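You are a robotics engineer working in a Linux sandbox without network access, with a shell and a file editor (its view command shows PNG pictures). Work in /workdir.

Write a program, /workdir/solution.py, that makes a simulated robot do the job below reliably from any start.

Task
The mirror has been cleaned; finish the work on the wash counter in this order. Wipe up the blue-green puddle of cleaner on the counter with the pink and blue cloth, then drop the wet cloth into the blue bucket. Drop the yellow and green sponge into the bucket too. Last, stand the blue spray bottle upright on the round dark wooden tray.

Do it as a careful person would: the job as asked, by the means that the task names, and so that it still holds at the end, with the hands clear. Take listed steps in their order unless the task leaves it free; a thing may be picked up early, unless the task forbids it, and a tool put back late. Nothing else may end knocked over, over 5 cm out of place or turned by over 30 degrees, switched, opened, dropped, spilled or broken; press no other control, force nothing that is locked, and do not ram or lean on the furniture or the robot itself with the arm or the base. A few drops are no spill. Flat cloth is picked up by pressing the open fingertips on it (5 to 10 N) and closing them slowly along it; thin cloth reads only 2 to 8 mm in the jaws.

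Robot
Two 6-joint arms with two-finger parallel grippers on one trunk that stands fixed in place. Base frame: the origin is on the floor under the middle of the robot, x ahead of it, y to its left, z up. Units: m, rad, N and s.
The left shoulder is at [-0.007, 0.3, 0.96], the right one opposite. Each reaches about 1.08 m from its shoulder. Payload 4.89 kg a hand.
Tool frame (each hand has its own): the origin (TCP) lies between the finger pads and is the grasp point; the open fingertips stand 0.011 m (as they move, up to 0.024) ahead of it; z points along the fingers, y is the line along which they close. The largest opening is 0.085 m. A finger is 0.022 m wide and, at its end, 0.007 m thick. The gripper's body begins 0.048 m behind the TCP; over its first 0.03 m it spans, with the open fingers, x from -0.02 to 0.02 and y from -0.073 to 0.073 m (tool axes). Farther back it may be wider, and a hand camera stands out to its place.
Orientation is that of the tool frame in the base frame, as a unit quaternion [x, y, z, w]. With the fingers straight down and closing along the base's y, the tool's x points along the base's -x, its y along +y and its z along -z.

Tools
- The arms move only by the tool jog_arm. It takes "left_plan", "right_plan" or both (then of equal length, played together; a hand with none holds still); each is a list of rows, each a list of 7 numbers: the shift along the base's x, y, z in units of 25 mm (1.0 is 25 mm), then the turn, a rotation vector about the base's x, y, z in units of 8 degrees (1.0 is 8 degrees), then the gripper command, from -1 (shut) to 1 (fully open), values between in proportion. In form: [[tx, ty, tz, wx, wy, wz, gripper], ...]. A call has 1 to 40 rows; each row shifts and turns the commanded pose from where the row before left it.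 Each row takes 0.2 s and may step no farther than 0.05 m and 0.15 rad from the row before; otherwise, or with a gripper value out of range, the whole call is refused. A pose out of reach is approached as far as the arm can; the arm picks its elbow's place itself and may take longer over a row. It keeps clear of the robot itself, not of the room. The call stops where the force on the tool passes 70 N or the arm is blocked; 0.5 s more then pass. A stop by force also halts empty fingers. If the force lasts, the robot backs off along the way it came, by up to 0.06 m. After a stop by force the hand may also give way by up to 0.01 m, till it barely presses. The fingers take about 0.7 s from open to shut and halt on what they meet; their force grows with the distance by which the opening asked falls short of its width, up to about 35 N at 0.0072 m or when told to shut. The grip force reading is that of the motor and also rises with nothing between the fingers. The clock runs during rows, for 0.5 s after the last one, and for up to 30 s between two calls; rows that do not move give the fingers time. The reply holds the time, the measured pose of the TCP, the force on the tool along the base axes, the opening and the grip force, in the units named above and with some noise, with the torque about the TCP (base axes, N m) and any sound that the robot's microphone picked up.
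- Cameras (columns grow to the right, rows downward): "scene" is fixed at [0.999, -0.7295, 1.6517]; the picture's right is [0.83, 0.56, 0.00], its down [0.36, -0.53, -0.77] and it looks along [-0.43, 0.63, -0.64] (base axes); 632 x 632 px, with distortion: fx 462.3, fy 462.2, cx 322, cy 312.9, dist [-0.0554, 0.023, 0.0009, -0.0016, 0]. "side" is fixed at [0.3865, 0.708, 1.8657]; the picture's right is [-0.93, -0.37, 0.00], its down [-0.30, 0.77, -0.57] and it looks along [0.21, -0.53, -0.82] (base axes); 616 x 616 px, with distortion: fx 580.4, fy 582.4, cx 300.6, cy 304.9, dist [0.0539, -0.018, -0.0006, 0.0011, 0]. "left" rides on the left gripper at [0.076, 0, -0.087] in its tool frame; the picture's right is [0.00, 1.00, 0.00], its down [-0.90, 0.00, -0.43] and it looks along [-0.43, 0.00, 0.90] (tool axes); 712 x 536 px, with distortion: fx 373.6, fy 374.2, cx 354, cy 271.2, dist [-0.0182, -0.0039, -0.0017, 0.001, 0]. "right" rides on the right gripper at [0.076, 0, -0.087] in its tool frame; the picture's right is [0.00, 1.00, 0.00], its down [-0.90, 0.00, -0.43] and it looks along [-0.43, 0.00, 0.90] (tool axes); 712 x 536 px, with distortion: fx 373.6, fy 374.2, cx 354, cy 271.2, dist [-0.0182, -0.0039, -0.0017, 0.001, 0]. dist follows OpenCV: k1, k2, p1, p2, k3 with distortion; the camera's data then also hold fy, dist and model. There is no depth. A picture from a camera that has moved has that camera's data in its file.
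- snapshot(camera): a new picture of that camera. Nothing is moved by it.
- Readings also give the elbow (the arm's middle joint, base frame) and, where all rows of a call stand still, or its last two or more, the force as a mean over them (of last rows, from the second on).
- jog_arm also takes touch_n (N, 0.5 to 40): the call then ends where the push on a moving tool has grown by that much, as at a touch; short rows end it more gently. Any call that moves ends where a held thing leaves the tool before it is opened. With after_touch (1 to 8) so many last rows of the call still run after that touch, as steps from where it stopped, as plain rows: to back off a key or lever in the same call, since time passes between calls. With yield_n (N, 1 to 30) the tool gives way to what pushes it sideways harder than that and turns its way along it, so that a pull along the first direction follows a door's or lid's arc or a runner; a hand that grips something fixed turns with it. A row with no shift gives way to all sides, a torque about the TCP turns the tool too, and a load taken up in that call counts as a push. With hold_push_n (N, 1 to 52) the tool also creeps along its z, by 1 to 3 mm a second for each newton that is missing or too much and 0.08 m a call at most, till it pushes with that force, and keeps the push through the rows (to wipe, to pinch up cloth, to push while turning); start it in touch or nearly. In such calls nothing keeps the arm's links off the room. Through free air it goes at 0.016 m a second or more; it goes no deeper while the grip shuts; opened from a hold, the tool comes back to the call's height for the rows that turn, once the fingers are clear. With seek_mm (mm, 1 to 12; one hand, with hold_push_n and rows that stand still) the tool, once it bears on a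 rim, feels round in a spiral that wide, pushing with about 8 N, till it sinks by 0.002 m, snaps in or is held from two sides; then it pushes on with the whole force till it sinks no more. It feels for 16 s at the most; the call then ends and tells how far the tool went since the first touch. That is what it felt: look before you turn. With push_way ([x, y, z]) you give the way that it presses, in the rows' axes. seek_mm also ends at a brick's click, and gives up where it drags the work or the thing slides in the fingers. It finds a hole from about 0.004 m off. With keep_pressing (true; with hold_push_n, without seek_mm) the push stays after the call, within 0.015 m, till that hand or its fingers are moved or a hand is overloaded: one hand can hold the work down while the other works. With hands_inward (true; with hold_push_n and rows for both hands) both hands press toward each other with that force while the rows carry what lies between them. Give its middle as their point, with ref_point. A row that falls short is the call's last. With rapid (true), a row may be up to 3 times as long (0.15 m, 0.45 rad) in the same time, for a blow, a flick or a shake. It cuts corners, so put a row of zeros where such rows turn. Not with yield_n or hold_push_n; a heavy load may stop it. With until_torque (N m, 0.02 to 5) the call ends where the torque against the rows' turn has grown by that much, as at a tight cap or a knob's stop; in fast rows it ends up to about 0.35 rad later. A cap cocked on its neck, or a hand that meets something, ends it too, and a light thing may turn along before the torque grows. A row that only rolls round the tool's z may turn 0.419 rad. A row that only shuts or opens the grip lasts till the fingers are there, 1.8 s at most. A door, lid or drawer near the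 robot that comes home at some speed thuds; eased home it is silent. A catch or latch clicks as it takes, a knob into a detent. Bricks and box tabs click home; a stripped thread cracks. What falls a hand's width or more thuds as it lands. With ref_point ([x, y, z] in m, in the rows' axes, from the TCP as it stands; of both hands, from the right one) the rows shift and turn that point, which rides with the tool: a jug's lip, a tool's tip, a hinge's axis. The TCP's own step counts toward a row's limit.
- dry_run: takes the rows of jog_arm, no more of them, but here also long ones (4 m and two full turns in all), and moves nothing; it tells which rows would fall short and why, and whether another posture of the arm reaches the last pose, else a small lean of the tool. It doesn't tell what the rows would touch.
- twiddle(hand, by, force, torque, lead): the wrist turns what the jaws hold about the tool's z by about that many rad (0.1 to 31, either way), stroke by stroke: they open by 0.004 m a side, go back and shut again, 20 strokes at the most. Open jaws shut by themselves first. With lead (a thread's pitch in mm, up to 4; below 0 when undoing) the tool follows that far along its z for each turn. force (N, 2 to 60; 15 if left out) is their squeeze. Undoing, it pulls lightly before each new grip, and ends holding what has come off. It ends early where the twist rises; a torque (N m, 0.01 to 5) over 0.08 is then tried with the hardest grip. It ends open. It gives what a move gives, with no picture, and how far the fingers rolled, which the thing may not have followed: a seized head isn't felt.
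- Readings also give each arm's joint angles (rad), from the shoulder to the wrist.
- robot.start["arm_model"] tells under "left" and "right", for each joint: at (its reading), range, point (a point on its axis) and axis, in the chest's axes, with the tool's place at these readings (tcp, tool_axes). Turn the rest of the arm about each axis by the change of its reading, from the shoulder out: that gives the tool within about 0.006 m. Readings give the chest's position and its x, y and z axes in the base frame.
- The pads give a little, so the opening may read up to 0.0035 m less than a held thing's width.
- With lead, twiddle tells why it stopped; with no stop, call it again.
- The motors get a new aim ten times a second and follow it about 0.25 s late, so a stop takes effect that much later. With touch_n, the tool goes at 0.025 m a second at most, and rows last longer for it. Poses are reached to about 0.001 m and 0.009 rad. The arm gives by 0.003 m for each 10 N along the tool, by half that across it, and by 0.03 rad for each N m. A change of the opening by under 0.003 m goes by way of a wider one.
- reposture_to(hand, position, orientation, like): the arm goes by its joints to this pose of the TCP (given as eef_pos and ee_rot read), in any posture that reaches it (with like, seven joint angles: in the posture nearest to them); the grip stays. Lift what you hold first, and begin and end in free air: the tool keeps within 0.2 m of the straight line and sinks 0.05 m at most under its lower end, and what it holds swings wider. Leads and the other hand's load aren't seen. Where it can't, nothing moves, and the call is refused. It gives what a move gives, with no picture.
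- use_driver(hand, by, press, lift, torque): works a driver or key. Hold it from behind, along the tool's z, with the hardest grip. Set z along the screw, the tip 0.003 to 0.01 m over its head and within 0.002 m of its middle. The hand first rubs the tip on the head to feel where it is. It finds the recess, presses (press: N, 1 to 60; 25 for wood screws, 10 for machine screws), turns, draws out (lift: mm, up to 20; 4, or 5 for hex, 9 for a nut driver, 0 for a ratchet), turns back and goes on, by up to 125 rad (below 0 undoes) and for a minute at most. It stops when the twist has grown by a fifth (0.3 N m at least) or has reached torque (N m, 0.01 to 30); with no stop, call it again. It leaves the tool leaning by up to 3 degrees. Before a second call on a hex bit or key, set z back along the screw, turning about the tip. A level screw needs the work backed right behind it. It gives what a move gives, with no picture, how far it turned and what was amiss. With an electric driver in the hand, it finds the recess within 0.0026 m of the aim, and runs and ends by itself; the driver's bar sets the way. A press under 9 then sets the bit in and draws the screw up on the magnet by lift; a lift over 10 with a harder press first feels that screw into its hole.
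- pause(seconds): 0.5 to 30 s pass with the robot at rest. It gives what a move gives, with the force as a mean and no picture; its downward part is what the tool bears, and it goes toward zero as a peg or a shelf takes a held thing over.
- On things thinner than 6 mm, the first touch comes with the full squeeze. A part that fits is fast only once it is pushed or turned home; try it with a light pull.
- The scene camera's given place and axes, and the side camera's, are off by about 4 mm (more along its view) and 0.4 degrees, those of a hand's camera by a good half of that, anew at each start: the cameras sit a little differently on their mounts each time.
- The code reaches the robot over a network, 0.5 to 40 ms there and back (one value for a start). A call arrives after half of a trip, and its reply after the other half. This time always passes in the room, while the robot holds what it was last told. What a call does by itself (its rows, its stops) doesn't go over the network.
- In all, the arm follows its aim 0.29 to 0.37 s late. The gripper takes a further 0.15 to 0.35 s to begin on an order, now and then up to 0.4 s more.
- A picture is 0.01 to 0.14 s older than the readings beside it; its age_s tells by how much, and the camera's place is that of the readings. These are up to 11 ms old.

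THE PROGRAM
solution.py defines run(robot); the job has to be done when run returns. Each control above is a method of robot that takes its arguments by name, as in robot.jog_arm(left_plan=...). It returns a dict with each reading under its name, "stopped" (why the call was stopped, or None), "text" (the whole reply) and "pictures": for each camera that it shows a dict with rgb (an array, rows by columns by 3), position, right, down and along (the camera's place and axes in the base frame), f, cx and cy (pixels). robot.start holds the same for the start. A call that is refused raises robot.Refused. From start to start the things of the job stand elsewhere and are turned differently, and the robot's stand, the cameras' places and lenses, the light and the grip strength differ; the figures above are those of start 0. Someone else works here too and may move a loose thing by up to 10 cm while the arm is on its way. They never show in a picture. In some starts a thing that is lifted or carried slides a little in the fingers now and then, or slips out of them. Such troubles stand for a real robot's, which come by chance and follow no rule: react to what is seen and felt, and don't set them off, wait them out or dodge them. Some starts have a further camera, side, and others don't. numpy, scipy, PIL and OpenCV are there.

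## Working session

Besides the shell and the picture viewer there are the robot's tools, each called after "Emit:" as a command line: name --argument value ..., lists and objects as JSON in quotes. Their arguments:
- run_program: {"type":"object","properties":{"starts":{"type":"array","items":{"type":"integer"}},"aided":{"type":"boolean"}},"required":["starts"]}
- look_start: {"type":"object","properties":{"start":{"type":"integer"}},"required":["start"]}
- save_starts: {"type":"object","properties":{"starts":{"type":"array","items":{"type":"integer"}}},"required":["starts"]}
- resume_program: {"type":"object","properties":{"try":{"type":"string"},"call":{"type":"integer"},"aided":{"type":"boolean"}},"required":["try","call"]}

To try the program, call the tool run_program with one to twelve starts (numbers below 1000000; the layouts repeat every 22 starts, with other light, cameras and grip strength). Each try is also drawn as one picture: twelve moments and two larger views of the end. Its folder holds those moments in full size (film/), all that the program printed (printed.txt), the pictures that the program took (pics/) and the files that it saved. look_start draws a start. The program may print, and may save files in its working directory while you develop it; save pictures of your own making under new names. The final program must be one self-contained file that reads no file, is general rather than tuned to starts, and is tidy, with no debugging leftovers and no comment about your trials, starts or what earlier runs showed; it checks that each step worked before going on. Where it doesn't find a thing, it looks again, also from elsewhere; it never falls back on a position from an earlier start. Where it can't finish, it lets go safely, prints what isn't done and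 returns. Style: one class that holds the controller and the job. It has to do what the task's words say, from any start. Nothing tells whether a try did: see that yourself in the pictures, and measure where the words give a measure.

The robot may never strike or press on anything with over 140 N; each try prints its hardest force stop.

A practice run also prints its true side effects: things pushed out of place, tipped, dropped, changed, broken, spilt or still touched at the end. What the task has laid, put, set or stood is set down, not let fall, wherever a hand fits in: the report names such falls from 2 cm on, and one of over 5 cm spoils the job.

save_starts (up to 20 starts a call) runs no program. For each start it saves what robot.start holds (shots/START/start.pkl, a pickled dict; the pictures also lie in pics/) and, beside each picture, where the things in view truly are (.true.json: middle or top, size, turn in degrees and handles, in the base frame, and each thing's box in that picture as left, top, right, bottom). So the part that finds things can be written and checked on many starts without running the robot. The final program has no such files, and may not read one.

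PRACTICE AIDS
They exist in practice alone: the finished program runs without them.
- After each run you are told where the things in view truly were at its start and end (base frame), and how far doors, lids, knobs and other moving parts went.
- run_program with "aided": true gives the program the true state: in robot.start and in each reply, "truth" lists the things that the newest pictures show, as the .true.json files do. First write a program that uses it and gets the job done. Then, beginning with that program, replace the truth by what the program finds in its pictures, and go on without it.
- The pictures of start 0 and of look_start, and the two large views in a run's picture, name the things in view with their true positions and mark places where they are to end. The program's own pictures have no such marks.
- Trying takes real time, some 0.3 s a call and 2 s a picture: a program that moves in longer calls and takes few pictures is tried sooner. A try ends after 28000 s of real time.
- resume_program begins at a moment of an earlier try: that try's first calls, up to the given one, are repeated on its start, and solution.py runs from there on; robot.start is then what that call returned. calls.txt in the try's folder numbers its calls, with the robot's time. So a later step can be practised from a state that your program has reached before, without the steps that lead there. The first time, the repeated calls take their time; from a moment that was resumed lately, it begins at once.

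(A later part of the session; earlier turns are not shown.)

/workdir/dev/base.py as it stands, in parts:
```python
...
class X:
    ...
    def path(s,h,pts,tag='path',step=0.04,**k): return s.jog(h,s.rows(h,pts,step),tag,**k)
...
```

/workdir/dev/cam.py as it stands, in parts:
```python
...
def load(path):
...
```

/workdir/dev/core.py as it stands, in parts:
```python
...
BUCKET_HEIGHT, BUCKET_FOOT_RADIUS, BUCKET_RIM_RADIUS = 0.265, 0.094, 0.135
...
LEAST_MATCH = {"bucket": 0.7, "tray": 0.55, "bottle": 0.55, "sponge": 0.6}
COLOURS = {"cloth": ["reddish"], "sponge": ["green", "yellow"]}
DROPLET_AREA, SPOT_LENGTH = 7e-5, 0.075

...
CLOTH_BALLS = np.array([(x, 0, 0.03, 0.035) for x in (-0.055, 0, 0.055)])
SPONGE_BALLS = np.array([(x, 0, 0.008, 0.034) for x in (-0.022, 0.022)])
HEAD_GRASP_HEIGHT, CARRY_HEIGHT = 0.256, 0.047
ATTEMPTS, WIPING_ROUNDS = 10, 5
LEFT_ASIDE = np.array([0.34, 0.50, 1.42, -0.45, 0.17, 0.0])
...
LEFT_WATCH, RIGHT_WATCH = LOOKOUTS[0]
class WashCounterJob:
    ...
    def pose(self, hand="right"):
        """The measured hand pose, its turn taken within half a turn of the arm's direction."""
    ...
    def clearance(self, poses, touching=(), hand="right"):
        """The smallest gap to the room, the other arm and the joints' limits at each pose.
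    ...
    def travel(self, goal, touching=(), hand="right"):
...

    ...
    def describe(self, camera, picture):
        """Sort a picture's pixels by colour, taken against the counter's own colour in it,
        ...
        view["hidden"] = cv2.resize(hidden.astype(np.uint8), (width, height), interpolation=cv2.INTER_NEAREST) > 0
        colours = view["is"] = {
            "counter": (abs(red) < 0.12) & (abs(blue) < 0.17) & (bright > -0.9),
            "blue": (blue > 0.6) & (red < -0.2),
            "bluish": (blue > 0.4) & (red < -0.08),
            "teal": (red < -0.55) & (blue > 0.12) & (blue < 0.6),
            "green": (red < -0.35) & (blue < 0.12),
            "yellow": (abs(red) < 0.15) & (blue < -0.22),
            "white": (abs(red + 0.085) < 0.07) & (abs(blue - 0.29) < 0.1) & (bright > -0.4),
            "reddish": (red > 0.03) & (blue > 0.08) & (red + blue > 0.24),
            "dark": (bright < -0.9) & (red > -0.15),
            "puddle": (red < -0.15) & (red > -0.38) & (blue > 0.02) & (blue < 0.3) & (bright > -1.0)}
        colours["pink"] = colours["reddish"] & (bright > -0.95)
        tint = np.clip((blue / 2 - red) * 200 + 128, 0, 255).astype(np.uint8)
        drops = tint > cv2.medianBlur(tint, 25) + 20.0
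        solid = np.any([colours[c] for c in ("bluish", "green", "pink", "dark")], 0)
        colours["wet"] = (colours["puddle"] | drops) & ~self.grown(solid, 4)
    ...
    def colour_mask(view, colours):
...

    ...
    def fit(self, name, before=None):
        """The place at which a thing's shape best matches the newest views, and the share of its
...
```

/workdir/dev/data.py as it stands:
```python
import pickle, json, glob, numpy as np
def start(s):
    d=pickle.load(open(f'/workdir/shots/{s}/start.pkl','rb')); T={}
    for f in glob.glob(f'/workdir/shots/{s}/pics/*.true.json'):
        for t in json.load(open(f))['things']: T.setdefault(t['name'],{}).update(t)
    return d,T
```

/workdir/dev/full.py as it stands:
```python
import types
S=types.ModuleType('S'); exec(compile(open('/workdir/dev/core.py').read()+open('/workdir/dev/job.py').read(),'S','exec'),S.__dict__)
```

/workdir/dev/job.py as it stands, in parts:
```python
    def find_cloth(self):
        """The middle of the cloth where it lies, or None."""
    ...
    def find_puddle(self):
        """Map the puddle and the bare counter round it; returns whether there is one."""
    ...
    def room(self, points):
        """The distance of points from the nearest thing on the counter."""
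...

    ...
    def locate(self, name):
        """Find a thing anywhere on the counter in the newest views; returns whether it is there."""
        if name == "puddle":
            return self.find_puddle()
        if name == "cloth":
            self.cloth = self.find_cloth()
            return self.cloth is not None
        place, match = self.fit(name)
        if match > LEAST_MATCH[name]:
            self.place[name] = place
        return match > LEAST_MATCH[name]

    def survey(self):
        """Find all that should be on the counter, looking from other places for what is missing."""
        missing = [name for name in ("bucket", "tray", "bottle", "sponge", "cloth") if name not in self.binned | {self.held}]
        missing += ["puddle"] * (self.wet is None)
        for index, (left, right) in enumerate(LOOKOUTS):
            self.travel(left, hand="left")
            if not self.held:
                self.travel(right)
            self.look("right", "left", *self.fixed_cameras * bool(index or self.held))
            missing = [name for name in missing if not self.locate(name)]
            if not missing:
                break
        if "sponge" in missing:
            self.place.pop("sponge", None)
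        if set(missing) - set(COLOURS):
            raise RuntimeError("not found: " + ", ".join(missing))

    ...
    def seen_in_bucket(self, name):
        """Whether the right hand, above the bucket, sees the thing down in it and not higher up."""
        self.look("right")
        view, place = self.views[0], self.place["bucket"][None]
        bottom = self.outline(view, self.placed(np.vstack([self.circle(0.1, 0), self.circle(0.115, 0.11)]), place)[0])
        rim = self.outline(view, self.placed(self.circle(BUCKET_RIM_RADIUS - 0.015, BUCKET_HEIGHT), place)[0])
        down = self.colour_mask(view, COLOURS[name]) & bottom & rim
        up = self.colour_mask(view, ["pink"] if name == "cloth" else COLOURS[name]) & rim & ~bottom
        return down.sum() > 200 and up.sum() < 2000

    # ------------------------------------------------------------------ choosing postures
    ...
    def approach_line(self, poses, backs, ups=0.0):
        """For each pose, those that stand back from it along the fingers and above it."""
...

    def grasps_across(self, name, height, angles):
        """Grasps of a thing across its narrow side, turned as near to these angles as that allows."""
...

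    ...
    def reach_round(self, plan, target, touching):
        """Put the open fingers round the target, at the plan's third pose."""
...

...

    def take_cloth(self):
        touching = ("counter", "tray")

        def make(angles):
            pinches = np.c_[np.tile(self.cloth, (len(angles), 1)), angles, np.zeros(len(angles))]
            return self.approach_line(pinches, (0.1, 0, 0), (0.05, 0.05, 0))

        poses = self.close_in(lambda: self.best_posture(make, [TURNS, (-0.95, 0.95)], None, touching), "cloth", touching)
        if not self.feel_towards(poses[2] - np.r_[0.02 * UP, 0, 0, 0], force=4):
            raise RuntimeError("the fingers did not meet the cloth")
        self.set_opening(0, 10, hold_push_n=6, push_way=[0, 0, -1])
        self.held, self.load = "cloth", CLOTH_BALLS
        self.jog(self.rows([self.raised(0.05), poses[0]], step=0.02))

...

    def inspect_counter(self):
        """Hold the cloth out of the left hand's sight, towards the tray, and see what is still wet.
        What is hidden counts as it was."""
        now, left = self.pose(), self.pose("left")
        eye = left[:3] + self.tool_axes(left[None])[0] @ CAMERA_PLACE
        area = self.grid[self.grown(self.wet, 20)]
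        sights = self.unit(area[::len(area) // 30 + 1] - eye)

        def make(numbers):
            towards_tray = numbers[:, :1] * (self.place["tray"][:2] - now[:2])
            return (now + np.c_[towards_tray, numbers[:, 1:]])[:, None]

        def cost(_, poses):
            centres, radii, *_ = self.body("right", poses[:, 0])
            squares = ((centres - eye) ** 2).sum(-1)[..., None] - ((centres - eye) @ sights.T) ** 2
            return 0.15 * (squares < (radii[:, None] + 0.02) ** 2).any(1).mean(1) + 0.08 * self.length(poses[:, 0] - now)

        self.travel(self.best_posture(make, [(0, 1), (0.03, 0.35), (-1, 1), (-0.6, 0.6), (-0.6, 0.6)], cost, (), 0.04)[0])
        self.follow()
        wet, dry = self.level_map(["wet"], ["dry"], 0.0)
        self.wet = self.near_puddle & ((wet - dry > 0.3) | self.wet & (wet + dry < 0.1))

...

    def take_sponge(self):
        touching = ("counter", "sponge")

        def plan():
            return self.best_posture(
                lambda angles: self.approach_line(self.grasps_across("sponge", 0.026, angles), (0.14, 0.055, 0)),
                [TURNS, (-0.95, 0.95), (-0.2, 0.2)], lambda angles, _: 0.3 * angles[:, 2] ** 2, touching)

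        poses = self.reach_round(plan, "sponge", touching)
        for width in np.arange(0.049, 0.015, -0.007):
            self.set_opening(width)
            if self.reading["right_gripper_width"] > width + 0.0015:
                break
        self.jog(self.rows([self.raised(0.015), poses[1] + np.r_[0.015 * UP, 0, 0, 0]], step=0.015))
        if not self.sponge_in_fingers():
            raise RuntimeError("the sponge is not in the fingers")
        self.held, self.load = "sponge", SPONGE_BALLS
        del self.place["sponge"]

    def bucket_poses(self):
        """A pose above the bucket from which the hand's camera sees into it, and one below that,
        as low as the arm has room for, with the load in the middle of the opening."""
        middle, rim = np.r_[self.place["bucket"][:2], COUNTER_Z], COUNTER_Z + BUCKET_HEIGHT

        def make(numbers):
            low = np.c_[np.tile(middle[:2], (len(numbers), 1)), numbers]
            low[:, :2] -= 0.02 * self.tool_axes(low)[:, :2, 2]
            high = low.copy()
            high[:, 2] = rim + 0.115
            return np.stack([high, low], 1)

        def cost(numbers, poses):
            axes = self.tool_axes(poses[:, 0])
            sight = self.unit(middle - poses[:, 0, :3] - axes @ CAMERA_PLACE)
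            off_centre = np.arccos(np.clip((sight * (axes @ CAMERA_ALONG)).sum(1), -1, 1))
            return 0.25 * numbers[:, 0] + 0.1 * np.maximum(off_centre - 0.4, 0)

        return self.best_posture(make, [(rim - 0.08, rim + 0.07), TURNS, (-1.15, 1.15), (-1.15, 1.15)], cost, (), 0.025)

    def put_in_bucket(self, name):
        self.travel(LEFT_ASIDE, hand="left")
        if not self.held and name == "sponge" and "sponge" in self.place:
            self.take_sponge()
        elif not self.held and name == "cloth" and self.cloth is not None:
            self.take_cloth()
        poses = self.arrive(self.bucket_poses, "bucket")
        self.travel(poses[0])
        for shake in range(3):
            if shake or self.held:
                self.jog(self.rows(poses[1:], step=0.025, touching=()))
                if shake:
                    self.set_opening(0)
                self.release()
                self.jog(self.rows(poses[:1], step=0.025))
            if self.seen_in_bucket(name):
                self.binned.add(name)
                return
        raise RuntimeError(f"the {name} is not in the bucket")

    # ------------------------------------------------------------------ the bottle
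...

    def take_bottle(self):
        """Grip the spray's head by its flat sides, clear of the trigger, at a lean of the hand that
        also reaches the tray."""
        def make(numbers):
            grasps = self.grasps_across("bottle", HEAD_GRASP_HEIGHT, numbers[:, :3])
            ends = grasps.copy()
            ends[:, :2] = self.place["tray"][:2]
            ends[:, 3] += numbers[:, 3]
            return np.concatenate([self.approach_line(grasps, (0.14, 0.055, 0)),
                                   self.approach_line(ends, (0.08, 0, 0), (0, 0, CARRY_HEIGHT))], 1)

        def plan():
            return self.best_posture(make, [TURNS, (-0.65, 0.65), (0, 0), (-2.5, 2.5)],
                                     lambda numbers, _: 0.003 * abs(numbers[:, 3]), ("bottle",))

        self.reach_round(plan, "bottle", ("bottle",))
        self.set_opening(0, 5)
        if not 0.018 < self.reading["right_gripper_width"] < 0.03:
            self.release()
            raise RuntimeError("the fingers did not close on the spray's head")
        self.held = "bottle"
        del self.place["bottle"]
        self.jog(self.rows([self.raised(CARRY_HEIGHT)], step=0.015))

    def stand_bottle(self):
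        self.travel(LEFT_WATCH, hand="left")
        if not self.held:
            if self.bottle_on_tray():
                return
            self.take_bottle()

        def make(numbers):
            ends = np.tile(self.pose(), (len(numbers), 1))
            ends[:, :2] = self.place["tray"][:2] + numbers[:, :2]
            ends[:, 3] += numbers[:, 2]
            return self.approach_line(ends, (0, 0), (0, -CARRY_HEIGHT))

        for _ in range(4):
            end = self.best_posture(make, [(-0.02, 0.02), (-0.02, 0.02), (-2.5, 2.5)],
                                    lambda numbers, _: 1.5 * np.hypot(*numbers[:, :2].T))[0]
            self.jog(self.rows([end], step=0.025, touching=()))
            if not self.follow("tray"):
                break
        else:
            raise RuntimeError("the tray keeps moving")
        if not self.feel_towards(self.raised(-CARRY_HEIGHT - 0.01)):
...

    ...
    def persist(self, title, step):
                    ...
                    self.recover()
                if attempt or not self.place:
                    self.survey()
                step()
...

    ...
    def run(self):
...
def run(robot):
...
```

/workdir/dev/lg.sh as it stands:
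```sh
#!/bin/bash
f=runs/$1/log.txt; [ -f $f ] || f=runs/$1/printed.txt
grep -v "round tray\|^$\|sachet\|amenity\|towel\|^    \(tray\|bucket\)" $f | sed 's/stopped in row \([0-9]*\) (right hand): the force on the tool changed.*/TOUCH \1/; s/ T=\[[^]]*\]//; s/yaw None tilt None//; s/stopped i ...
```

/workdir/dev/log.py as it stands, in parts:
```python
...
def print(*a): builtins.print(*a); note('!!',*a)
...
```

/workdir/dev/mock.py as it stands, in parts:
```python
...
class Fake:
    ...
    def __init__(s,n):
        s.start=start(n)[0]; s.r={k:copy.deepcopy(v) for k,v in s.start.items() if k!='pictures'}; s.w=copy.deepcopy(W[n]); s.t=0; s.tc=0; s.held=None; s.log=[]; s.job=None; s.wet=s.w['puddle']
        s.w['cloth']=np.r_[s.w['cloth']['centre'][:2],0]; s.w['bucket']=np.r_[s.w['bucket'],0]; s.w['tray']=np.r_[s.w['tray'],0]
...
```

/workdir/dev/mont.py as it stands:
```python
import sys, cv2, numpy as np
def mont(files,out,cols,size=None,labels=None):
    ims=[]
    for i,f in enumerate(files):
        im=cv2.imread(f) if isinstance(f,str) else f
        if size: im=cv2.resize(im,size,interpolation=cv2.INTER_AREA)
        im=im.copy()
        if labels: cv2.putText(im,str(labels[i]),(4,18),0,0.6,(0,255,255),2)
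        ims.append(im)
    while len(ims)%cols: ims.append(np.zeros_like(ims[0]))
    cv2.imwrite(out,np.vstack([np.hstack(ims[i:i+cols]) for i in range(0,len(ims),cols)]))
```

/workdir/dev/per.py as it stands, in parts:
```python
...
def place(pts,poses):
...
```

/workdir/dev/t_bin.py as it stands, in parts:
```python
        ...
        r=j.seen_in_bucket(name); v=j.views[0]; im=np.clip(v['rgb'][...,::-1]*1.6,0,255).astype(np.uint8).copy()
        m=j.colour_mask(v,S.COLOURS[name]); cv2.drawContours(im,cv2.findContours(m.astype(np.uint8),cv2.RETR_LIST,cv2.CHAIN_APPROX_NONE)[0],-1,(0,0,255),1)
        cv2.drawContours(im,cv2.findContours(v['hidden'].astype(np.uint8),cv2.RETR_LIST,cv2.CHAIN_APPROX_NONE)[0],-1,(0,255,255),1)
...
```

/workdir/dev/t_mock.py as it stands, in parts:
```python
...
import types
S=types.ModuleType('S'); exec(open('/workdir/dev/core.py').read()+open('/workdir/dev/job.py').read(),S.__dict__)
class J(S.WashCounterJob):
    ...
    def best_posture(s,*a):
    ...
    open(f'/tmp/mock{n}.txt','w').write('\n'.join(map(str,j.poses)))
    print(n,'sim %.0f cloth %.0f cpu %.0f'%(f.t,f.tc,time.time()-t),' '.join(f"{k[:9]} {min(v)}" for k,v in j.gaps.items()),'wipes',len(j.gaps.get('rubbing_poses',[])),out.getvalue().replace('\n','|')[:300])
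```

```bash
cd /workdir; python3 - <<'E'
p='/workdir/dev/core.py'; s=open(p).read()
s=s.replace('''            "white": (abs''','''            "greenish": (red + blue < 0) & (blue < 0.3),
            "white": (abs''')
s=s.replace('''COLOURS = {"cloth": ["reddish"], "sponge": ["green", "yellow"]}
''','''COLOURS_IN_LIGHT = {"cloth": ["pink"], "sponge": ["green", "yellow"]}
COLOURS_IN_SHADE = {"cloth": ["reddish"], "sponge": ["greenish"]}
''')
open(p,'w').write(s)
p='/workdir/dev/job.py'; s=open(p).read()
s=s.replace('''        down = self.colour_mask(view, COLOURS[name]) & bottom & rim
        up = self.colour_mask(view, ["pink"] if name == "cloth" else COLOURS[name]) & rim & ~bottom
        return down.sum() > 200 and up.sum() < 2000
''','''        down = self.colour_mask(view, COLOURS_IN_SHADE[name]) & bottom & rim
        up = self.colour_mask(view, COLOURS_IN_LIGHT[name]) & rim & ~bottom
        return down.sum() > 400 and up.sum() < 2000
''')
s=s.replace('''        if set(missing) - set(COLOURS):''','''        if set(missing) - {"cloth", "sponge"}:''')
s=s.replace('''        place, match = self.fit(name)
        if match > LEAST_MATCH[name]:
            self.place[name] = place
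        return match > LEAST_MATCH[name]
''','''        place, match = self.fit(name)
        if name == "sponge" and "bucket" in self.place:
            match *= np.linalg.norm(place[:2] - self.place["bucket"][:2]) > BUCKET_FOOT_RADIUS
        if match > LEAST_MATCH[name]:
            self.place[name] = place
        return match > LEAST_MATCH[name]
''')
open(p,'w').write(s)
E
sed -i 's/S.COLOURS\[name\]/S.COLOURS_IN_SHADE[name]/' dev/t_bin.py; python3 - <<'E'
import pickle,numpy as np
np.set_printoptions(precision=3,suppress=True,linewidth=170)
W=pickle.load(open('/workdir/dev/worlds.pkl','rb'))
print(W[0].keys())
for n in range(22):
    w=W[n]; c=w['puddle'].mean(0)[:2]
    print(n,c,'tray',w['tray']-c,'buck',w['bucket']-c,'bot',w['bottle']-np.r_[c,0],'sp',w['sponge']-np.r_[c,0],'d %.3f'%np.linalg.norm(w['bottle'][:2]-w['sponge'][:2]))
E
```

```text
dict_keys(['bottle', 'bucket', 'tray', 'sponge', 'puddle', 'cloth'])
0 [ 0.681 -0.102] tray [ 0.239 -0.094] buck [-0.031  0.467] bot [-0.119 -0.141 -0.105] sp [-0.129 -0.259  1.593] d 0.118
1 [ 0.632 -0.051] tray [ 0.26  -0.094] buck [-0.029  0.46 ] bot [ 0.008 -0.174 -0.105] sp [-0.125  0.011  2.034] d 0.228
2 [ 0.629 -0.1  ] tray [ 0.263 -0.095] buck [-0.002  0.346] bot [ 0.001 -0.207 -1.571] sp [-0.095 -0.209 -2.94 ] d 0.096
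3 [ 0.629 -0.003] tray [ 0.263 -0.092] buck [0.009 0.355] bot [ 0.002 -0.172  2.129] sp [-0.116 -0.045  1.593] d 0.173
4 [ 0.627 -0.002] tray [ 0.251 -0.152] buck [-0.026  0.383] bot [ 0.043 -0.123 -1.658] sp [-0.011 -0.249  2.643] d 0.137
5 [ 0.684 -0.05 ] tray [ 0.258 -0.095] buck [-0.015  0.353] bot [-0.111 -0.242 -1.553] sp [-0.11  -0.088 -2.813] d 0.154
6 [ 0.629 -0.049] tray [ 0.263 -0.096] buck [-0.059  0.441] bot [ 0.01  -0.238 -2.985] sp [-0.037 -0.124 -1.66 ] d 0.123
7 [ 0.68  -0.101] tray [ 0.229 -0.134] buck [-0.002  0.274] bot [-0.008 -0.123  1.99 ] sp [-0.129 -0.206  2.364] d 0.147
8 [ 0.627 -0.053] tray [ 0.248 -0.101] buck [-0.014  0.273] bot [ 0.02  -0.119  1.623] sp [-0.106 -0.192  2.125] d 0.146
9 [ 0.628 -0.05 ] tray [ 0.252 -0.066] buck [-0.035  0.391] bot [ 0.028 -0.246  2.286] sp [ 0.016 -0.121 -1.638] d 0.126
10 [ 0.684 -0.048] tray [ 0.258 -0.097] buck [-0.012  0.28 ] bot [-0.021 -0.251 -2.304] sp [-0.088 -0.095 -1.67 ] d 0.170
11 [ 0.632 -0.05 ] tray [ 0.26  -0.095] buck [-0.057  0.248] bot [ 0.038 -0.236 -0.942] sp [-0.108 -0.259 -2.916] d 0.148
12 [ 0.627 -0.049] tray [ 0.242 -0.121] buck [-0.007  0.268] bot [-0.058 -0.258 -1.833] sp [-0.115 -0.093  3.119] d 0.175
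13 [ 0.584 -0.053] tray [ 0.258 -0.092] buck [0.005 0.241] bot [-0.001 -0.115  2.653] sp [-0.135 -0.22   1.924] d 0.170
14 [ 0.58  -0.102] tray [ 0.262 -0.093] buck [-0.023  0.334] bot [-0.016 -0.164 -1.71 ] sp [-0.117 -0.166  2.079] d 0.101
15 [ 0.675 -0.101] tray [ 0.227 -0.089] buck [-0.018  0.473] bot [-0.037 -0.1   -0.105] sp [-0.106 -0.213  2.19 ] d 0.132
16 [ 0.678 -0.105] tray [ 0.214 -0.174] buck [-0.014  0.423] bot [-0.124 -0.194 -1.972] sp [-0.128 -0.067 -2.929] d 0.127
17 [ 0.628 -0.098] tray [ 0.264 -0.097] buck [-0.056  0.489] bot [ 0.043 -0.126 -2.182] sp [-0.099 -0.194  2.333] d 0.157
18 [0.632 0.002] tray [ 0.249 -0.088] buck [-0.021  0.364] bot [-0.093 -0.232  0.925] sp [-0.113 -0.061 -2.951] d 0.172
19 [ 0.58  -0.051] tray [ 0.262 -0.094] buck [-0.044  0.395] bot [ 0.001 -0.242 -1.693] sp [-0.112 -0.215 -2.476] d 0.116
20 [ 0.631 -0.001] tray [ 0.231 -0.07 ] buck [-0.027  0.351] bot [-0.016 -0.122  1.798] sp [-0.035 -0.249 -1.729] d 0.128
21 [ 0.63  -0.103] tray [ 0.262 -0.092] buck [-0.016  0.427] bot [ 0.043 -0.161 -1.274] sp [-0.122  0.067  3.03 ] d 0.281
```

Emit:
save_starts --starts '[1000,1001,1002,1003,1004,1005,1006,1007,1008,1009,1010,1011,1012,1013,1014,1015,1016,1017,1018,1019]'

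```text
shots/1000: start.pkl, pics/000_scene.true.json, pics/000_right.true.json, pics/000_left.true.json, pics/000_side.true.json
shots/1001: start.pkl, pics/000_scene.true.json, pics/000_right.true.json, pics/000_left.true.json, pics/000_side.true.json
shots/1002: start.pkl, pics/000_scene.true.json, pics/000_right.true.json, pics/000_left.true.json, pics/000_side.true.json
shots/1003: start.pkl, pics/000_scene.true.json, pics/000_right.true.json, pics/000_left.true.json, pics/000_side.true.json
shots/1004: start.pkl, pics/000_scene.true.json, pics/000_right.true.json, pics/000_left.true.json, pics/000_side.true.json
shots/1005: start.pkl, pics/000_scene.true.json, pics/000_right.true.json, pics/000_left.true.json, pics/000_side.true.json
shots/1006: start.pkl, pics/000_scene.true.json, pics/000_right.true.json, pics/000_left.true.json, pics/000_side.true.json
shots/1007: start.pkl, pics/000_scene.true.json, pics/000_right.true.json, pics/000_left.true.json, pics/000_side.true.json
shots/1008: start.pkl, pics/000_scene.true.json, pics/000_right.true.json, pics/000_left.true.json, pics/000_side.true.json
shots/1009: start.pkl, pics/000_scene.true.json, pics/000_right.true.json, pics/000_left.true.json, pics/000_side.true.json
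shots/1010: start.pkl, pics/000_scene.true.json, pics/000_right.true.json, pics/000_left.true.json, pics/000_side.true.json
shots/1011: start.pkl, pics/000_scene.true.json, pics/000_right.true.json, pics/000_left.true.json, pics/000_side.true.json
shots/1012: start.pkl, pics/000_scene.true.json, pics/000_right.true.json, pics/000_left.true.json, pics/000_side.true.json
shots/1013: start.pkl, pics/000_scene.true.json, pics/000_right.true.json, pics/000_left.true.json, pics/000_side.true.json
shots/1014: start.pkl, pics/000_scene.true.json, pics/000_right.true.json, pics/000_left.true.json, pics/000_side.true.json
shots/1015: start.pkl, pics/000_scene.true.json, pics/000_right.true.json, pics/000_left.true.json, pics/000_side.true.json
shots/1016: start.pkl, pics/000_scene.true.json, pics/000_right.true.json, pics/000_left.true.json, pics/000_side.true.json
shots/1017: start.pkl, pics/000_scene.true.json, pics/000_right.true.json, pics/000_left.true.json, pics/000_side.true.json
shots/1018: start.pkl, pics/000_scene.true.json, pics/000_right.true.json, pics/000_left.true.json, pics/000_side.true.json
shots/1019: start.pkl, pics/000_scene.true.json, pics/000_right.true.json, pics/000_left.true.json, pics/000_side.true.json
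```

```bash
cd /workdir/dev; cat > gen.py <<'E'
import pickle,numpy as np,copy
from scipy.spatial.distance import cdist
W=pickle.load(open('worlds.pkl','rb')); W={n:W[n] for n in range(22)}
t=np.linspace(0,2*np.pi,60)
def put(P,q): c,s=np.cos(q[2]),np.sin(q[2]); return P@[[c,s],[-s,c]]+q[:2]
E=np.c_[0.052*np.cos(t),0.029*np.sin(t)]; R=np.c_[np.cos(t),np.sin(t)]; R=R/abs(R).max(1,keepdims=True)*[0.045,0.03]
def gaps(w):
    b=put(E,w['bottle']); s=put(R,w['sponge']); p=w['puddle'][:,:2]
    return np.array([cdist(b,p).min(),cdist(s,p).min(),cdist(b,s).min()*(np.linalg.norm(w['bottle'][:2]-w['sponge'][:2])>0.06),cdist(b,[w['tray']]).min()-0.151,cdist(s,[w['tray']]).min()-0.151])
G=np.array([gaps(w) for w in W.values()]); print(np.sort(G,0)[:5].round(3)); lo=G.min(0)-0.002
rng=np.random.default_rng(0); n=100
while n<260:
    w=copy.deepcopy(W[rng.integers(22)]); c0=w['puddle'].mean(0)[:2]; c=np.array([rng.choice([0.58,0.63,0.68]),rng.choice([0,-0.05,-0.1])])
    w['puddle'][:,:2]+=c-c0; w['tray']=w['tray']+c-c0; w['cloth']['centre']=np.array(w['cloth']['centre'])+np.r_[c-c0,0]
    w['bucket']=c+rng.uniform([-0.06,0.24],[0.01,0.49])
    for _ in range(100):
        w['bottle']=np.r_[c+rng.uniform([-0.125,-0.26],[0.045,-0.10]),rng.uniform(-np.pi,np.pi)]
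        w['sponge']=np.r_[c+rng.uniform([-0.135,-0.26],[0.02,0.07]),rng.uniform(-np.pi,np.pi)]
        if (gaps(w)>=lo).all(): W[n]=w; n+=1; break
pickle.dump(W,open('worlds.pkl','wb'))
E
cp worlds.pkl worlds22.pkl; python3 gen.py; sed -i 's/s.start=start(n)\[0\]/s.start=start(n%22)[0]/' mock.py; sed -i "s/out.getvalue().replace('\\\\n','|')\[:300\])/out.getvalue().replace('\\\\n','|')[:300],flush=True)/" t_mock.py; tail -2 t_mock.py; export OMP_NUM_THREADS=1 OPENBLAS_NUM_THREADS=1; nohup python3 t_mock.py $(seq 100 159) > /tmp/g1.txt 2>&1 & nohup python3 t_mock.py $(seq 160 219) > /tmp/g2.txt 2>&1 & sleep 560; cat /tmp/g1.txt /tmp/g2.txt | sed 's/take_clot/c/; s/rubbing_p/r/; s/inspect_c/i/; s/bucket_po/k/; s/take_spon/s/; s/take_bott/b/; s/stand_bot/t/; s/The job is done.|//; s/sim.*cpu//' | cut -c1-200
```

```text
[[0.01  0.017 0.019 0.03  0.053]
 [0.021 0.023 0.025 0.032 0.077]
 [0.021 0.034 0.034 0.049 0.116]
 [0.022 0.036 0.036 0.05  0.118]
 [0.022 0.038 0.037 0.052 0.154]]
    open(f'/tmp/mock{n}.txt','w').write('\n'.join(map(str,j.poses)))
    print(n,'sim %.0f cloth %.0f cpu %.0f'%(f.t,f.tc,time.time()-t),' '.join(f"{k[:9]} {min(v)}" for k,v in j.gaps.items()),'wipes',len(j.gaps.get('rubbing_poses',[])),out.getvalue().replace('\n','|')[:300],flush=True)
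100  26 c 18 r 21 i 60 k 15 s 34 b 30 t 30 wipes 4 
101  26 c 30 r 22 i 69 k 15 s 26 b 30 t 71 wipes 4 
102  24 c 29 r 19 i 67 k 25 s 28 b 30 t 31 wipes 4 
103  24 c 18 r 22 i 92 k 24 s 18 b 29 t 29 wipes 4 
104  37 c 30 r 16 i 54 k 20 s 30 b 30 t 30 wipes 4 
105  36 c 30 r 15 i 40 k 24 s 34 b 30 t 58 wipes 4 
106  35 c 32 r 21 i 40 k 23 s 30 b 30 t 30 wipes 4 
107  29 c 30 r 20 i 84 k 18 s 12 b 31 t 62 wipes 4 
108  26 c 30 r 21 i 62 k 24 s 29 b 30 t 30 wipes 4 
109  28 c 31 r 16 i 39 k 15 s 30 b 31 t 46 wipes 4 
110  29 c 29 r 22 i 42 k 24 s 34 b 30 t 30 wipes 4 
111  30 c 30 r 14 i 65 k 15 s 30 b 30 t 30 wipes 4 
112  29 c 30 r 20 i 88 k 25 s 30 b 30 t 62 wipes 4 
113  30 c 36 r 21 i 73 k 24 s 30 b 30 t 30 wipes 4 
114  28 c 34 r 22 i 54 k 15 s 30 b 30 t 52 wipes 4 
115  37 c 25 r 21 i 71 k 25 s 30 b 30 t 45 wipes 4 
116  31 c 30 r 22 i 87 k 24 s 28 b 30 t 30 wipes 4 
117  29 c 29 r 21 i 44 k 24 s 31 b 30 t 30 wipes 4 
118  25 c 29 r 22 i 39 k 15 s 4 b 30 t 30 wipes 4 
160  28 c 30 r 23 i 57 k 24 s 30 b 32 t 68 wipes 4 
161  28 c 29 r 10 i 44 k 15 s 30 b 30 t 31 wipes 4 
162  25 c 30 r 21 i 40 k 24 s 30 b 30 t 31 wipes 4 
163  25 c 18 r 22 i 78 k 14 s 10 b 30 t 30 wipes 4 
164  35 c 50 r 21 i 78 k 23 s 29 b 36 t 66 wipes 4 
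165  51 c 30 r 21 i 64 k 25 wipes 4 While trying to drop the sponge into the bucket: there is no room for the arm|While trying to drop the sponge into the bucket: there is no room for the arm|While tr
166  32 c 30 r 21 i 41 k 24 s 2 b 30 t 30 wipes 4 
167  27 c 30 r 21 i 57 k 22 s 30 b 30 t 31 wipes 4 
168  25 c 61 r 21 i 59 k 24 s 30 b 30 t 70 wipes 4 
169  31 c 29 r 22 i 70 k 25 s 29 b 30 t 31 wipes 4 
170  29 c 29 r 22 i 65 k 15 s 21 b 30 t 58 wipes 4 
171  31 c 29 r 22 i 56 k 17 s 29 b 31 t 31 wipes 4 
172  28 c 61 r 21 i 60 k 15 s 26 b 31 t 61 wipes 4 
173  31 c 29 r 21 i 50 k 20 s 2 b 30 t 30 wipes 4 
174  32 c 36 r 21 i 42 k 25 s 30 b 30 t 53 wipes 4 
175  35 c 29 r 20 i 56 k 25 s 29 b 30 t 70 wipes 4 
176  39 c 29 r 22 i 91 k 24 wipes 4 While trying to drop the sponge into the bucket: there is no room for the arm|While trying to drop the sponge into the bucket: there is no room for the arm|While tr
177  27 c 36 r 22 i 40 k 24 s 29 b 30 t 31 wipes 4 
```

```bash
cd /workdir/dev; cat > t_sp.py <<'E'
from t_mock import *
np.set_printoptions(precision=2,suppress=True,linewidth=170)
TURNS=S.TURNS
def setup(n):
    f=Fake(n); j=J(f); j.gaps={}; j.poses=[]; f.job=j
    for k in('bucket','tray','bottle','sponge'): j.place[k]=f.w[k].copy()
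    j.travel(S.LEFT_ASIDE,hand='left'); return j
def best(j,make,ranges,cost):
    try: p=S.WashCounterJob.best_posture(j,make,ranges,cost,('counter','sponge')); return int(1000*j.clearance(p,('counter','sponge')).min()),p[-1]
    except RuntimeError: return -1,None
for n in map(int,sys.argv[1:]):
    j=setup(n)
    g0,_=best(j,lambda a:j.approach_line(j.grasps_across("sponge",0.026,a),(0.14,0.055,0)),[TURNS,(-0.95,0.95),(-0.2,0.2)],lambda a,_:0.3*a[:,2]**2)
    if g0>=14: continue
    def make(a):
        g=j.grasps_across("sponge",0.026,a[:,:3]); t=j.place['sponge'][2]
        g[:,:2]+=np.outer(a[:,3],[np.cos(t),np.sin(t)]); g[:,3]+=a[:,4]
        return j.approach_line(g,(0.14,0.055,0))
    g1,p=best(j,make,[TURNS,(-0.95,0.95),(-0.2,0.2),(-0.025,0.025),(-0.35,0.35)],lambda a,_:0.3*a[:,2]**2+0.8*abs(a[:,3])+0.08*abs(a[:,4]))
    w=j.robot.w; d=w['bottle'][:2]-w['sponge'][:2]; t=w['sponge'][2]
    print(n,g0,g1,p,'bottle in sponge frame',np.array([[np.cos(t),np.sin(t)],[-np.sin(t),np.cos(t)]])@d*100,'world',d*100,flush=True)
E
sleep 420; export OMP_NUM_THREADS=1; python3 t_sp.py $(seq 0 21) $(seq 100 259) > /tmp/sp.txt 2>&1 &
sleep 150; cat /tmp/sp.txt
```

```text
16 9 15 [ 0.53 -0.18  0.83  0.2   0.51 -0.11] bottle in sponge frame [ 2.29 12.5 ] world [  0.4 -12.7]
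107 11 15 [ 0.49 -0.13  0.83  0.59  0.39 -0.06] bottle in sponge frame [  3.06 -11.93] world [ 9.18 -8.21]
118 4 14 [ 0.52 -0.2   0.83 -0.75  0.3   0.03] bottle in sponge frame [3.09 9.91] world [9.59 3.99]
131 5 25 [ 0.52 -0.21  0.83 -1.31  0.22  0.  ] bottle in sponge frame [ 3.38 10.8 ] world [11.3  -0.53]
132 -1 15 [ 0.54 -0.19  0.83 -1.29  0.32  0.04] bottle in sponge frame [ 1.12 10.14] world [10.07  1.68]
133 -1 12 [ 0.65 -0.25  0.83  0.08  0.43 -0.11] bottle in sponge frame [-3.65 -9.88] world [  0.79 -10.5 ]
141 -1 2 [ 0.56 -0.15  0.83  0.32  0.27 -0.05] bottle in sponge frame [ 0.86 -8.38] world [ 5.85 -6.06]
146 13 26 [ 0.44 -0.14  0.83 -0.2   0.36  0.  ] bottle in sponge frame [-2.8  10.08] world [  0.75 -10.44]
147 11 15 [ 0.54 -0.26  0.83  0.46  0.37  0.04] bottle in sponge frame [5.22 8.28] world [1.   9.74]
```

```bash
cd /workdir; dev/lg.sh 009_start50 | tail -16 | cut -c1-150; sleep 500; cat /tmp/sp.txt | tail -n +10; cat /tmp/g1.txt /tmp/g2.txt | sed 's/take_clot/c/; s/rubbing_p/r/; s/inspect_c/i/; s/bucket_po/k/; s/take_spon/s/; s/take_bott/b/; s/stand_bot/t/; s/The job is done.|//; s/sim.*cpu//' | awk '{m=99; for(i=4;i<=16;i+=2) if($i+0<m) m=$i+0; if(m<12||/While/) print}' | cut -c1-160; wc -l /tmp/g?.txt
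```

```text
    posture [ 0.892 -0.151  1.103  0.169  0.214  0.   ] 0.030
#149 r2 t=300.3 (7s) [0.6184, -0.293, 1.1106] F=[-0.7, 0.4, 0.3] w=0.0855/0.1   
#150 r12 t=303.4 (7s) [0.631, -0.29, 1.055] F=[0.9, 0.6, -0.7] w=0.0855/0.1 {'touch_n': 4}  
    bottle [ 0.624 -0.292  3.355] 0.69
#152 r7 t=307.4 (8s) [0.6309, -0.2897, 1.055] F=[0.3, 2.0, 0.2] w=0.024/30.7   
#153 r4 t=308.9 (7s) [0.6314, -0.2912, 1.1006] F=[0.8, -0.7, -8.0] w=0.024/30.9   
    posture [ 0.892 -0.151  1.054  0.176  0.213  0.004] 0.033
#154 r14 t=312.8 (11s) [0.8925, -0.1485, 1.1023] F=[0.1, 0.6, -8.4] w=0.024/30.5   
  TRUE#155 glass cleaner spray [ 0.899 -0.146  0.976] yaw -170.0 tilt 1
#159 r12 t=317.0 (9s) [0.8921, -0.1488, 1.0667] F=[-0.1, -0.1, -6.4] w=0.024/30.4 {'touch_n': 3} TOUCH 10
#160 r7 t=320.7 (8s) [0.892, -0.1499, 1.0668] F=[-0.1, 0.4, 0.7] w=0.0855/0.1   
#161 r5 t=322.4 (5s) [0.8729, -0.1538, 1.1538] F=[-0.4, 1.4, -0.4] w=0.0855/0.1   
#162 r16 t=326.3 (9s) [0.4795, -0.2007, 1.4204] F=[0.0, 0.8, -1.0] w=0.0855/0.0   
  TRUE#163 glass cleaner spray [ 0.897 -0.146  0.94 ] yaw -170.0 tilt 0
    bottle [ 0.888 -0.15   3.327] 0.71
!! The job is done.
163 10 15 [ 0.57 -0.21  0.83  0.05  0.5  -0.09] bottle in sponge frame [ 1.   12.76] world [ -0.3 -12.8]
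165 -1 14 [ 0.51 -0.07  0.83  1.08  0.   -0.11] bottle in sponge frame [1.31 9.89] world [ 5.91 -8.04]
166 2 14 [ 0.71 -0.16  0.83  0.43 -0.27  0.07] bottle in sponge frame [ 3.84 -9.31] world [-7.76  6.41]
173 2 13 [ 0.6  -0.23  0.83  0.18  0.29 -0.06] bottle in sponge frame [ 1.26 -9.52] world [ 5.88 -7.6 ]
176 -1 12 [ 0.61 -0.1   0.83 -0.91  0.6   0.08] bottle in sponge frame [  3.27 -10.24] world [-5.87 -9.01]
186 11 14 [ 0.52  0.03  0.83  1.68 -0.29 -0.2 ] bottle in sponge frame [21.86  0.19] world [  1.13 -21.83]
202 8 29 [ 0.42 -0.06  0.83 -0.24  0.19 -0.01] bottle in sponge frame [-5.63  9.67] world [  3.16 -10.73]
205 4 13 [ 0.45 -0.15  0.83 -0.04  0.32 -0.04] bottle in sponge frame [  0.95 -10.  ] world [ 3.96 -9.23]
230 -1 16 [ 0.59 -0.24  0.83  0.45 -0.46  0.05] bottle in sponge frame [-5.42  7.54] world [-8.16  4.43]
237 -1 14 [ 0.47 -0.27  0.83  1.04  0.31 -0.05] bottle in sponge frame [ 1.24 -9.1 ] world [ 9.18 -0.43]
245 -1 14 [ 0.57 -0.22  0.83 -0.52  0.33 -0.05] bottle in sponge frame [  0.59 -11.33] world [ -2.06 -11.15]
250 -1 15 [ 0.57 -0.26  0.83  0.53  0.24 -0.02] bottle in sponge frame [-2.08 10.78] world [ 7.79 -7.73]
252 -1 -1 None bottle in sponge frame [ 5.62 -9.4 ] world [-8.63 -6.74]
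255 -1 11 [ 0.69 -0.23  0.83  0.61 -0.43  0.2 ] bottle in sponge frame [-11.95   6.2 ] world [-11.9   -6.28]
118  25 c 29 r 22 i 39 k 15 s 4 b 30 t 30 wipes 4 
125  43 c 55 r 22 i 46 k 22 s 30 b 30 wipes 4 While trying to stand the spray on the tray: there is no clear way for the arm|While trying to stand the spray on 
131  22 c 30 r 21 i 45 k 24 s 5 b 30 t 53 wipes 4 
132  37 c 30 r 22 i 48 k 24 wipes 4 While trying to drop the sponge into the bucket: there is no room for the arm|While trying to drop the sponge into the bucke
133  34 c 23 r 22 i 84 k 25 wipes 4 While trying to drop the sponge into the bucket: there is no room for the arm|While trying to drop the sponge into the bucke
141  57 c 30 r 22 i 74 k 24 wipes 4 While trying to drop the sponge into the bucket: there is no room for the arm|While trying to drop the sponge into the bucke
142  78 c 30 r 23 i 73 k 15 s 34 b 31 wipes 4 While trying to stand the spray on the tray: there is no clear way for the arm|While trying to stand the spray on 
147  22 c 50 r 22 i 44 k 24 s 11 b 30 t 30 wipes 4 
161  28 c 29 r 10 i 44 k 15 s 30 b 30 t 31 wipes 4 
163  25 c 18 r 22 i 78 k 14 s 10 b 30 t 30 wipes 4 
165  51 c 30 r 21 i 64 k 25 wipes 4 While trying to drop the sponge into the bucket: there is no room for the arm|While trying to drop the sponge into the bucke
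166  32 c 30 r 21 i 41 k 24 s 2 b 30 t 30 wipes 4 
173  31 c 29 r 21 i 50 k 20 s 2 b 30 t 30 wipes 4 
176  39 c 29 r 22 i 91 k 24 wipes 4 While trying to drop the sponge into the bucket: there is no room for the arm|While trying to drop the sponge into the bucke
179  25 c 30 r 10 i 40 k 23 s 30 b 30 t 57 wipes 4 
186  22 c 29 r 15 i 40 k 15 s 11 b 30 t 30 wipes 4 
202  41 c 61 r 21 i 60 k 24 s 8 b 30 t 30 wipes 4 
205  33 c 30 r 22 i 61 k 24 s 4 b 30 t 76 wipes 4 
212  26 c 26 r 11 i 40 k 23 s 28 b 29 t 30 wipes 4 
   58 /tmp/g1.txt
   59 /tmp/g2.txt
  117 total
```

```bash
cd /workdir/dev; python3 - <<'E'
p='/workdir/dev/job.py'; s=open(p).read()
a=s.index('    def take_sponge(self):'); b=s.index('        poses = self.reach_round(plan, "sponge"')
s=s[:a]+'''    def take_sponge(self):
        """Grip the sponge gently across its width: off its middle or askew only for want of room."""
        touching = ("counter", "sponge")

        def make(numbers):
            grasps, turn = self.grasps_across("sponge", 0.026, numbers[:, :3]), self.place["sponge"][2]
            grasps[:, :2] += np.outer(numbers[:, 3], [np.cos(turn), np.sin(turn)])
            grasps[:, 3] += numbers[:, 4]
            return self.approach_line(grasps, (0.14, 0.055, 0))

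        def plan():
            return self.best_posture(make, [TURNS, (-0.95, 0.95), (-0.2, 0.2), (-0.025, 0.025), (-0.35, 0.35)],
                                     lambda numbers, _: abs(numbers[:, 2:]) @ [0.05, 0.8, 0.08], touching)

'''+s[b:]
open(p,'w').write(s)
E
for n in 125 142; do tail -4 /tmp/mock$n.txt; echo; done; cat > /tmp/d.py <<'E'
import sys; sys.path.insert(0,'/workdir/dev')
from t_mock import *
np.set_printoptions(precision=3,suppress=True,linewidth=170)
class K(J):
    def route(s,goal,touching=(),hand='right'):
        try: return super().route(goal,touching,hand)
        except RuntimeError:
            print('ROUTE',hand,s.pose(hand),goal,s.clearance(np.array([s.pose(hand),goal]),touching,hand),s.place); pickle.dump((s.reading,s.place,goal,touching,hand),open(f'/tmp/route{n}.pkl','wb')); raise SystemExit
n=int(sys.argv[1]); f=Fake(n); j=K(f); j.gaps={}; j.poses=[]; f.job=j; j.run()
E
python3 /tmp/d.py 125 & python3 /tmp/d.py 142; wait
```

```text
('take_sponge', [0.57, -0.31, 0.83, -1.77, -0.18, -0.01], 30)
('bucket_poses', [0.53, 0.33, 1.02, -1.68, -0.32, 0.21], 25)
('bucket_poses', [0.53, 0.33, 1.01, -1.66, -0.31, 0.23], 24)
('take_bottle', [0.84, -0.14, 1.1, -0.45, 0.12, 0.0], 30)
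('take_sponge', [0.48, -0.13, 0.83, 2.0, -0.01, -0.02], 34)
('bucket_poses', [0.55, 0.29, 0.99, 2.89, -0.2, -0.26], 23)
('bucket_poses', [0.55, 0.29, 1.0, 2.88, -0.21, -0.26], 25)
('take_bottle', [0.82, -0.19, 1.1, 0.28, -0.0, 0.0], 31)
ROUTE right [ 0.53   0.329  1.18  -1.674 -0.31   0.237] [ 0.514 -0.145  1.195 -0.448  0.122  0.   ] [-0.038  0.111] {'bucket': array([0.535, 0.334, 0.   ]), 'tray': array([ 0.84 , -0.144,  0.   ]), 'bottle': array([ 0.529, -0.153, -0.448])}
The job is done.
```

```bash
cd /workdir/dev; python3 - <<'E'
p='/workdir/dev/job.py'; s=open(p).read()
s=s.replace('''            self.travel(left, hand="left")
            if not self.held:
                self.travel(right)
''','''            if self.clearance(left, hand="left") > 0:
                self.travel(left, hand="left")
            if not self.held:
                self.travel(right)
''')
s=s.replace('''                self.binned.add(name)
                return
''','''                self.binned.add(name)
                self.travel(RIGHT_WATCH)
                return
''')
s=s.replace('''                if attempt or not self.place:
''','''                if attempt or not self.held:
''')
s=s.replace('''    def put_in_bucket(self, name):
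        self.travel(LEFT_ASIDE, hand="left")
''','''    def put_in_bucket(self, name):
        self.travel(LEFT_ASIDE, hand="left")
''')
open(p,'w').write(s)
p='/workdir/dev/core.py'; s=open(p).read()
s=s.replace("SPONGE_BALLS = np.array([(x, 0, 0.008, 0.034) for x in (-0.022, 0.022)])","SPONGE_BALLS = np.array([(x, 0, 0.008, 0.034) for x in (-0.035, 0, 0.035)])").replace("0.256, 0.047","0.256, 0.052")
open(p,'w').write(s)
E
cat > t_per.py <<'E'
import sys,time,pickle,glob,types; sys.path.insert(0,'/workdir/dev')
from full import S; from data import *
np.set_printoptions(precision=3,suppress=True,linewidth=170)
W=pickle.load(open('/workdir/dev/worlds.pkl','rb'))
def test(s,cams):
    d,T=start(s); j=S.WashCounterJob(types.SimpleNamespace(start=d)); w=W[s%22]
    j.views=[j.describe(c,d['pictures'][c]) for c in cams if c in d['pictures']]; o='%2d '%s; bad=False
    for n in('bucket','tray','bottle','sponge'):
        b,q=j.fit(n); j.place[n]=b; tr=np.r_[w[n],0][:3]; er=(b[:2]-tr[:2])*1000; per={'bottle':360,'sponge':180}.get(n,1); ey=(np.degrees(b[2]-tr[2])+per/2)%per-per/2
        o+='| %s %3d %3d %3d %.2f '%(n[:3],*er,ey,q); bad|=np.hypot(*er)>12 or abs(ey)>10 or q<S.LEAST_MATCH[n]+0.08
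    c=j.find_cloth(); ok=j.find_puddle(); o+='| cloth %s'%(None if c is None else np.round(1000*(c[:2]-w['cloth']['centre'][:2])))+' pud %s'%(j.wet.sum() if ok else None)
    bad|=c is None or not ok or not 1700<j.wet.sum()<2150
    return o,bad
for s in map(int,sys.argv[2:]):
    o,bad=test(s,sys.argv[1].split(','))
    if bad: print(o,flush=True)
E
export OMP_NUM_THREADS=1; python3 t_per.py right,left $(seq 1000 1009) > /tmp/a.txt 2>&1 & python3 t_per.py right,left $(seq 1010 1019) >/tmp/b.txt 2>&1; wait; cat /tmp/a.txt /tmp/b.txt
```

```text
(no output)
```

Emit:
save_starts --starts '[5020,5021,5022,5023,5024,5025,5026,5027,5028,5029,5030,5031,5032,5033,5034,5035,5036,5037,5038,5039]'

```text
shots/5020: start.pkl, pics/000_scene.true.json, pics/000_right.true.json, pics/000_left.true.json, pics/000_side.true.json
shots/5021: start.pkl, pics/000_scene.true.json, pics/000_right.true.json, pics/000_left.true.json, pics/000_side.true.json
shots/5022: start.pkl, pics/000_scene.true.json, pics/000_right.true.json, pics/000_left.true.json, pics/000_side.true.json
shots/5023: start.pkl, pics/000_scene.true.json, pics/000_right.true.json, pics/000_left.true.json, pics/000_side.true.json
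shots/5024: start.pkl, pics/000_scene.true.json, pics/000_right.true.json, pics/000_left.true.json, pics/000_side.true.json
shots/5025: start.pkl, pics/000_scene.true.json, pics/000_right.true.json, pics/000_left.true.json, pics/000_side.true.json
shots/5026: start.pkl, pics/000_scene.true.json, pics/000_right.true.json, pics/000_left.true.json, pics/000_side.true.json
shots/5027: start.pkl, pics/000_scene.true.json, pics/000_right.true.json, pics/000_left.true.json, pics/000_side.true.json
shots/5028: start.pkl, pics/000_scene.true.json, pics/000_right.true.json, pics/000_left.true.json, pics/000_side.true.json
shots/5029: start.pkl, pics/000_scene.true.json, pics/000_right.true.json, pics/000_left.true.json, pics/000_side.true.json
shots/5030: start.pkl, pics/000_scene.true.json, pics/000_right.true.json, pics/000_left.true.json, pics/000_side.true.json
shots/5031: start.pkl, pics/000_scene.true.json, pics/000_right.true.json, pics/000_left.true.json, pics/000_side.true.json
shots/5032: start.pkl, pics/000_scene.true.json, pics/000_right.true.json, pics/000_left.true.json, pics/000_side.true.json
shots/5033: start.pkl, pics/000_scene.true.json, pics/000_right.true.json, pics/000_left.true.json, pics/000_side.true.json
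shots/5034: start.pkl, pics/000_scene.true.json, pics/000_right.true.json, pics/000_left.true.json, pics/000_side.true.json
shots/5035: start.pkl, pics/000_scene.true.json, pics/000_right.true.json, pics/000_left.true.json, pics/000_side.true.json
shots/5036: start.pkl, pics/000_scene.true.json, pics/000_right.true.json, pics/000_left.true.json, pics/000_side.true.json
shots/5037: start.pkl, pics/000_scene.true.json, pics/000_right.true.json, pics/000_left.true.json, pics/000_side.true.json
shots/5038: start.pkl, pics/000_scene.true.json, pics/000_right.true.json, pics/000_left.true.json, pics/000_side.true.json
shots/5039: start.pkl, pics/000_scene.true.json, pics/000_right.true.json, pics/000_left.true.json, pics/000_side.true.json
```

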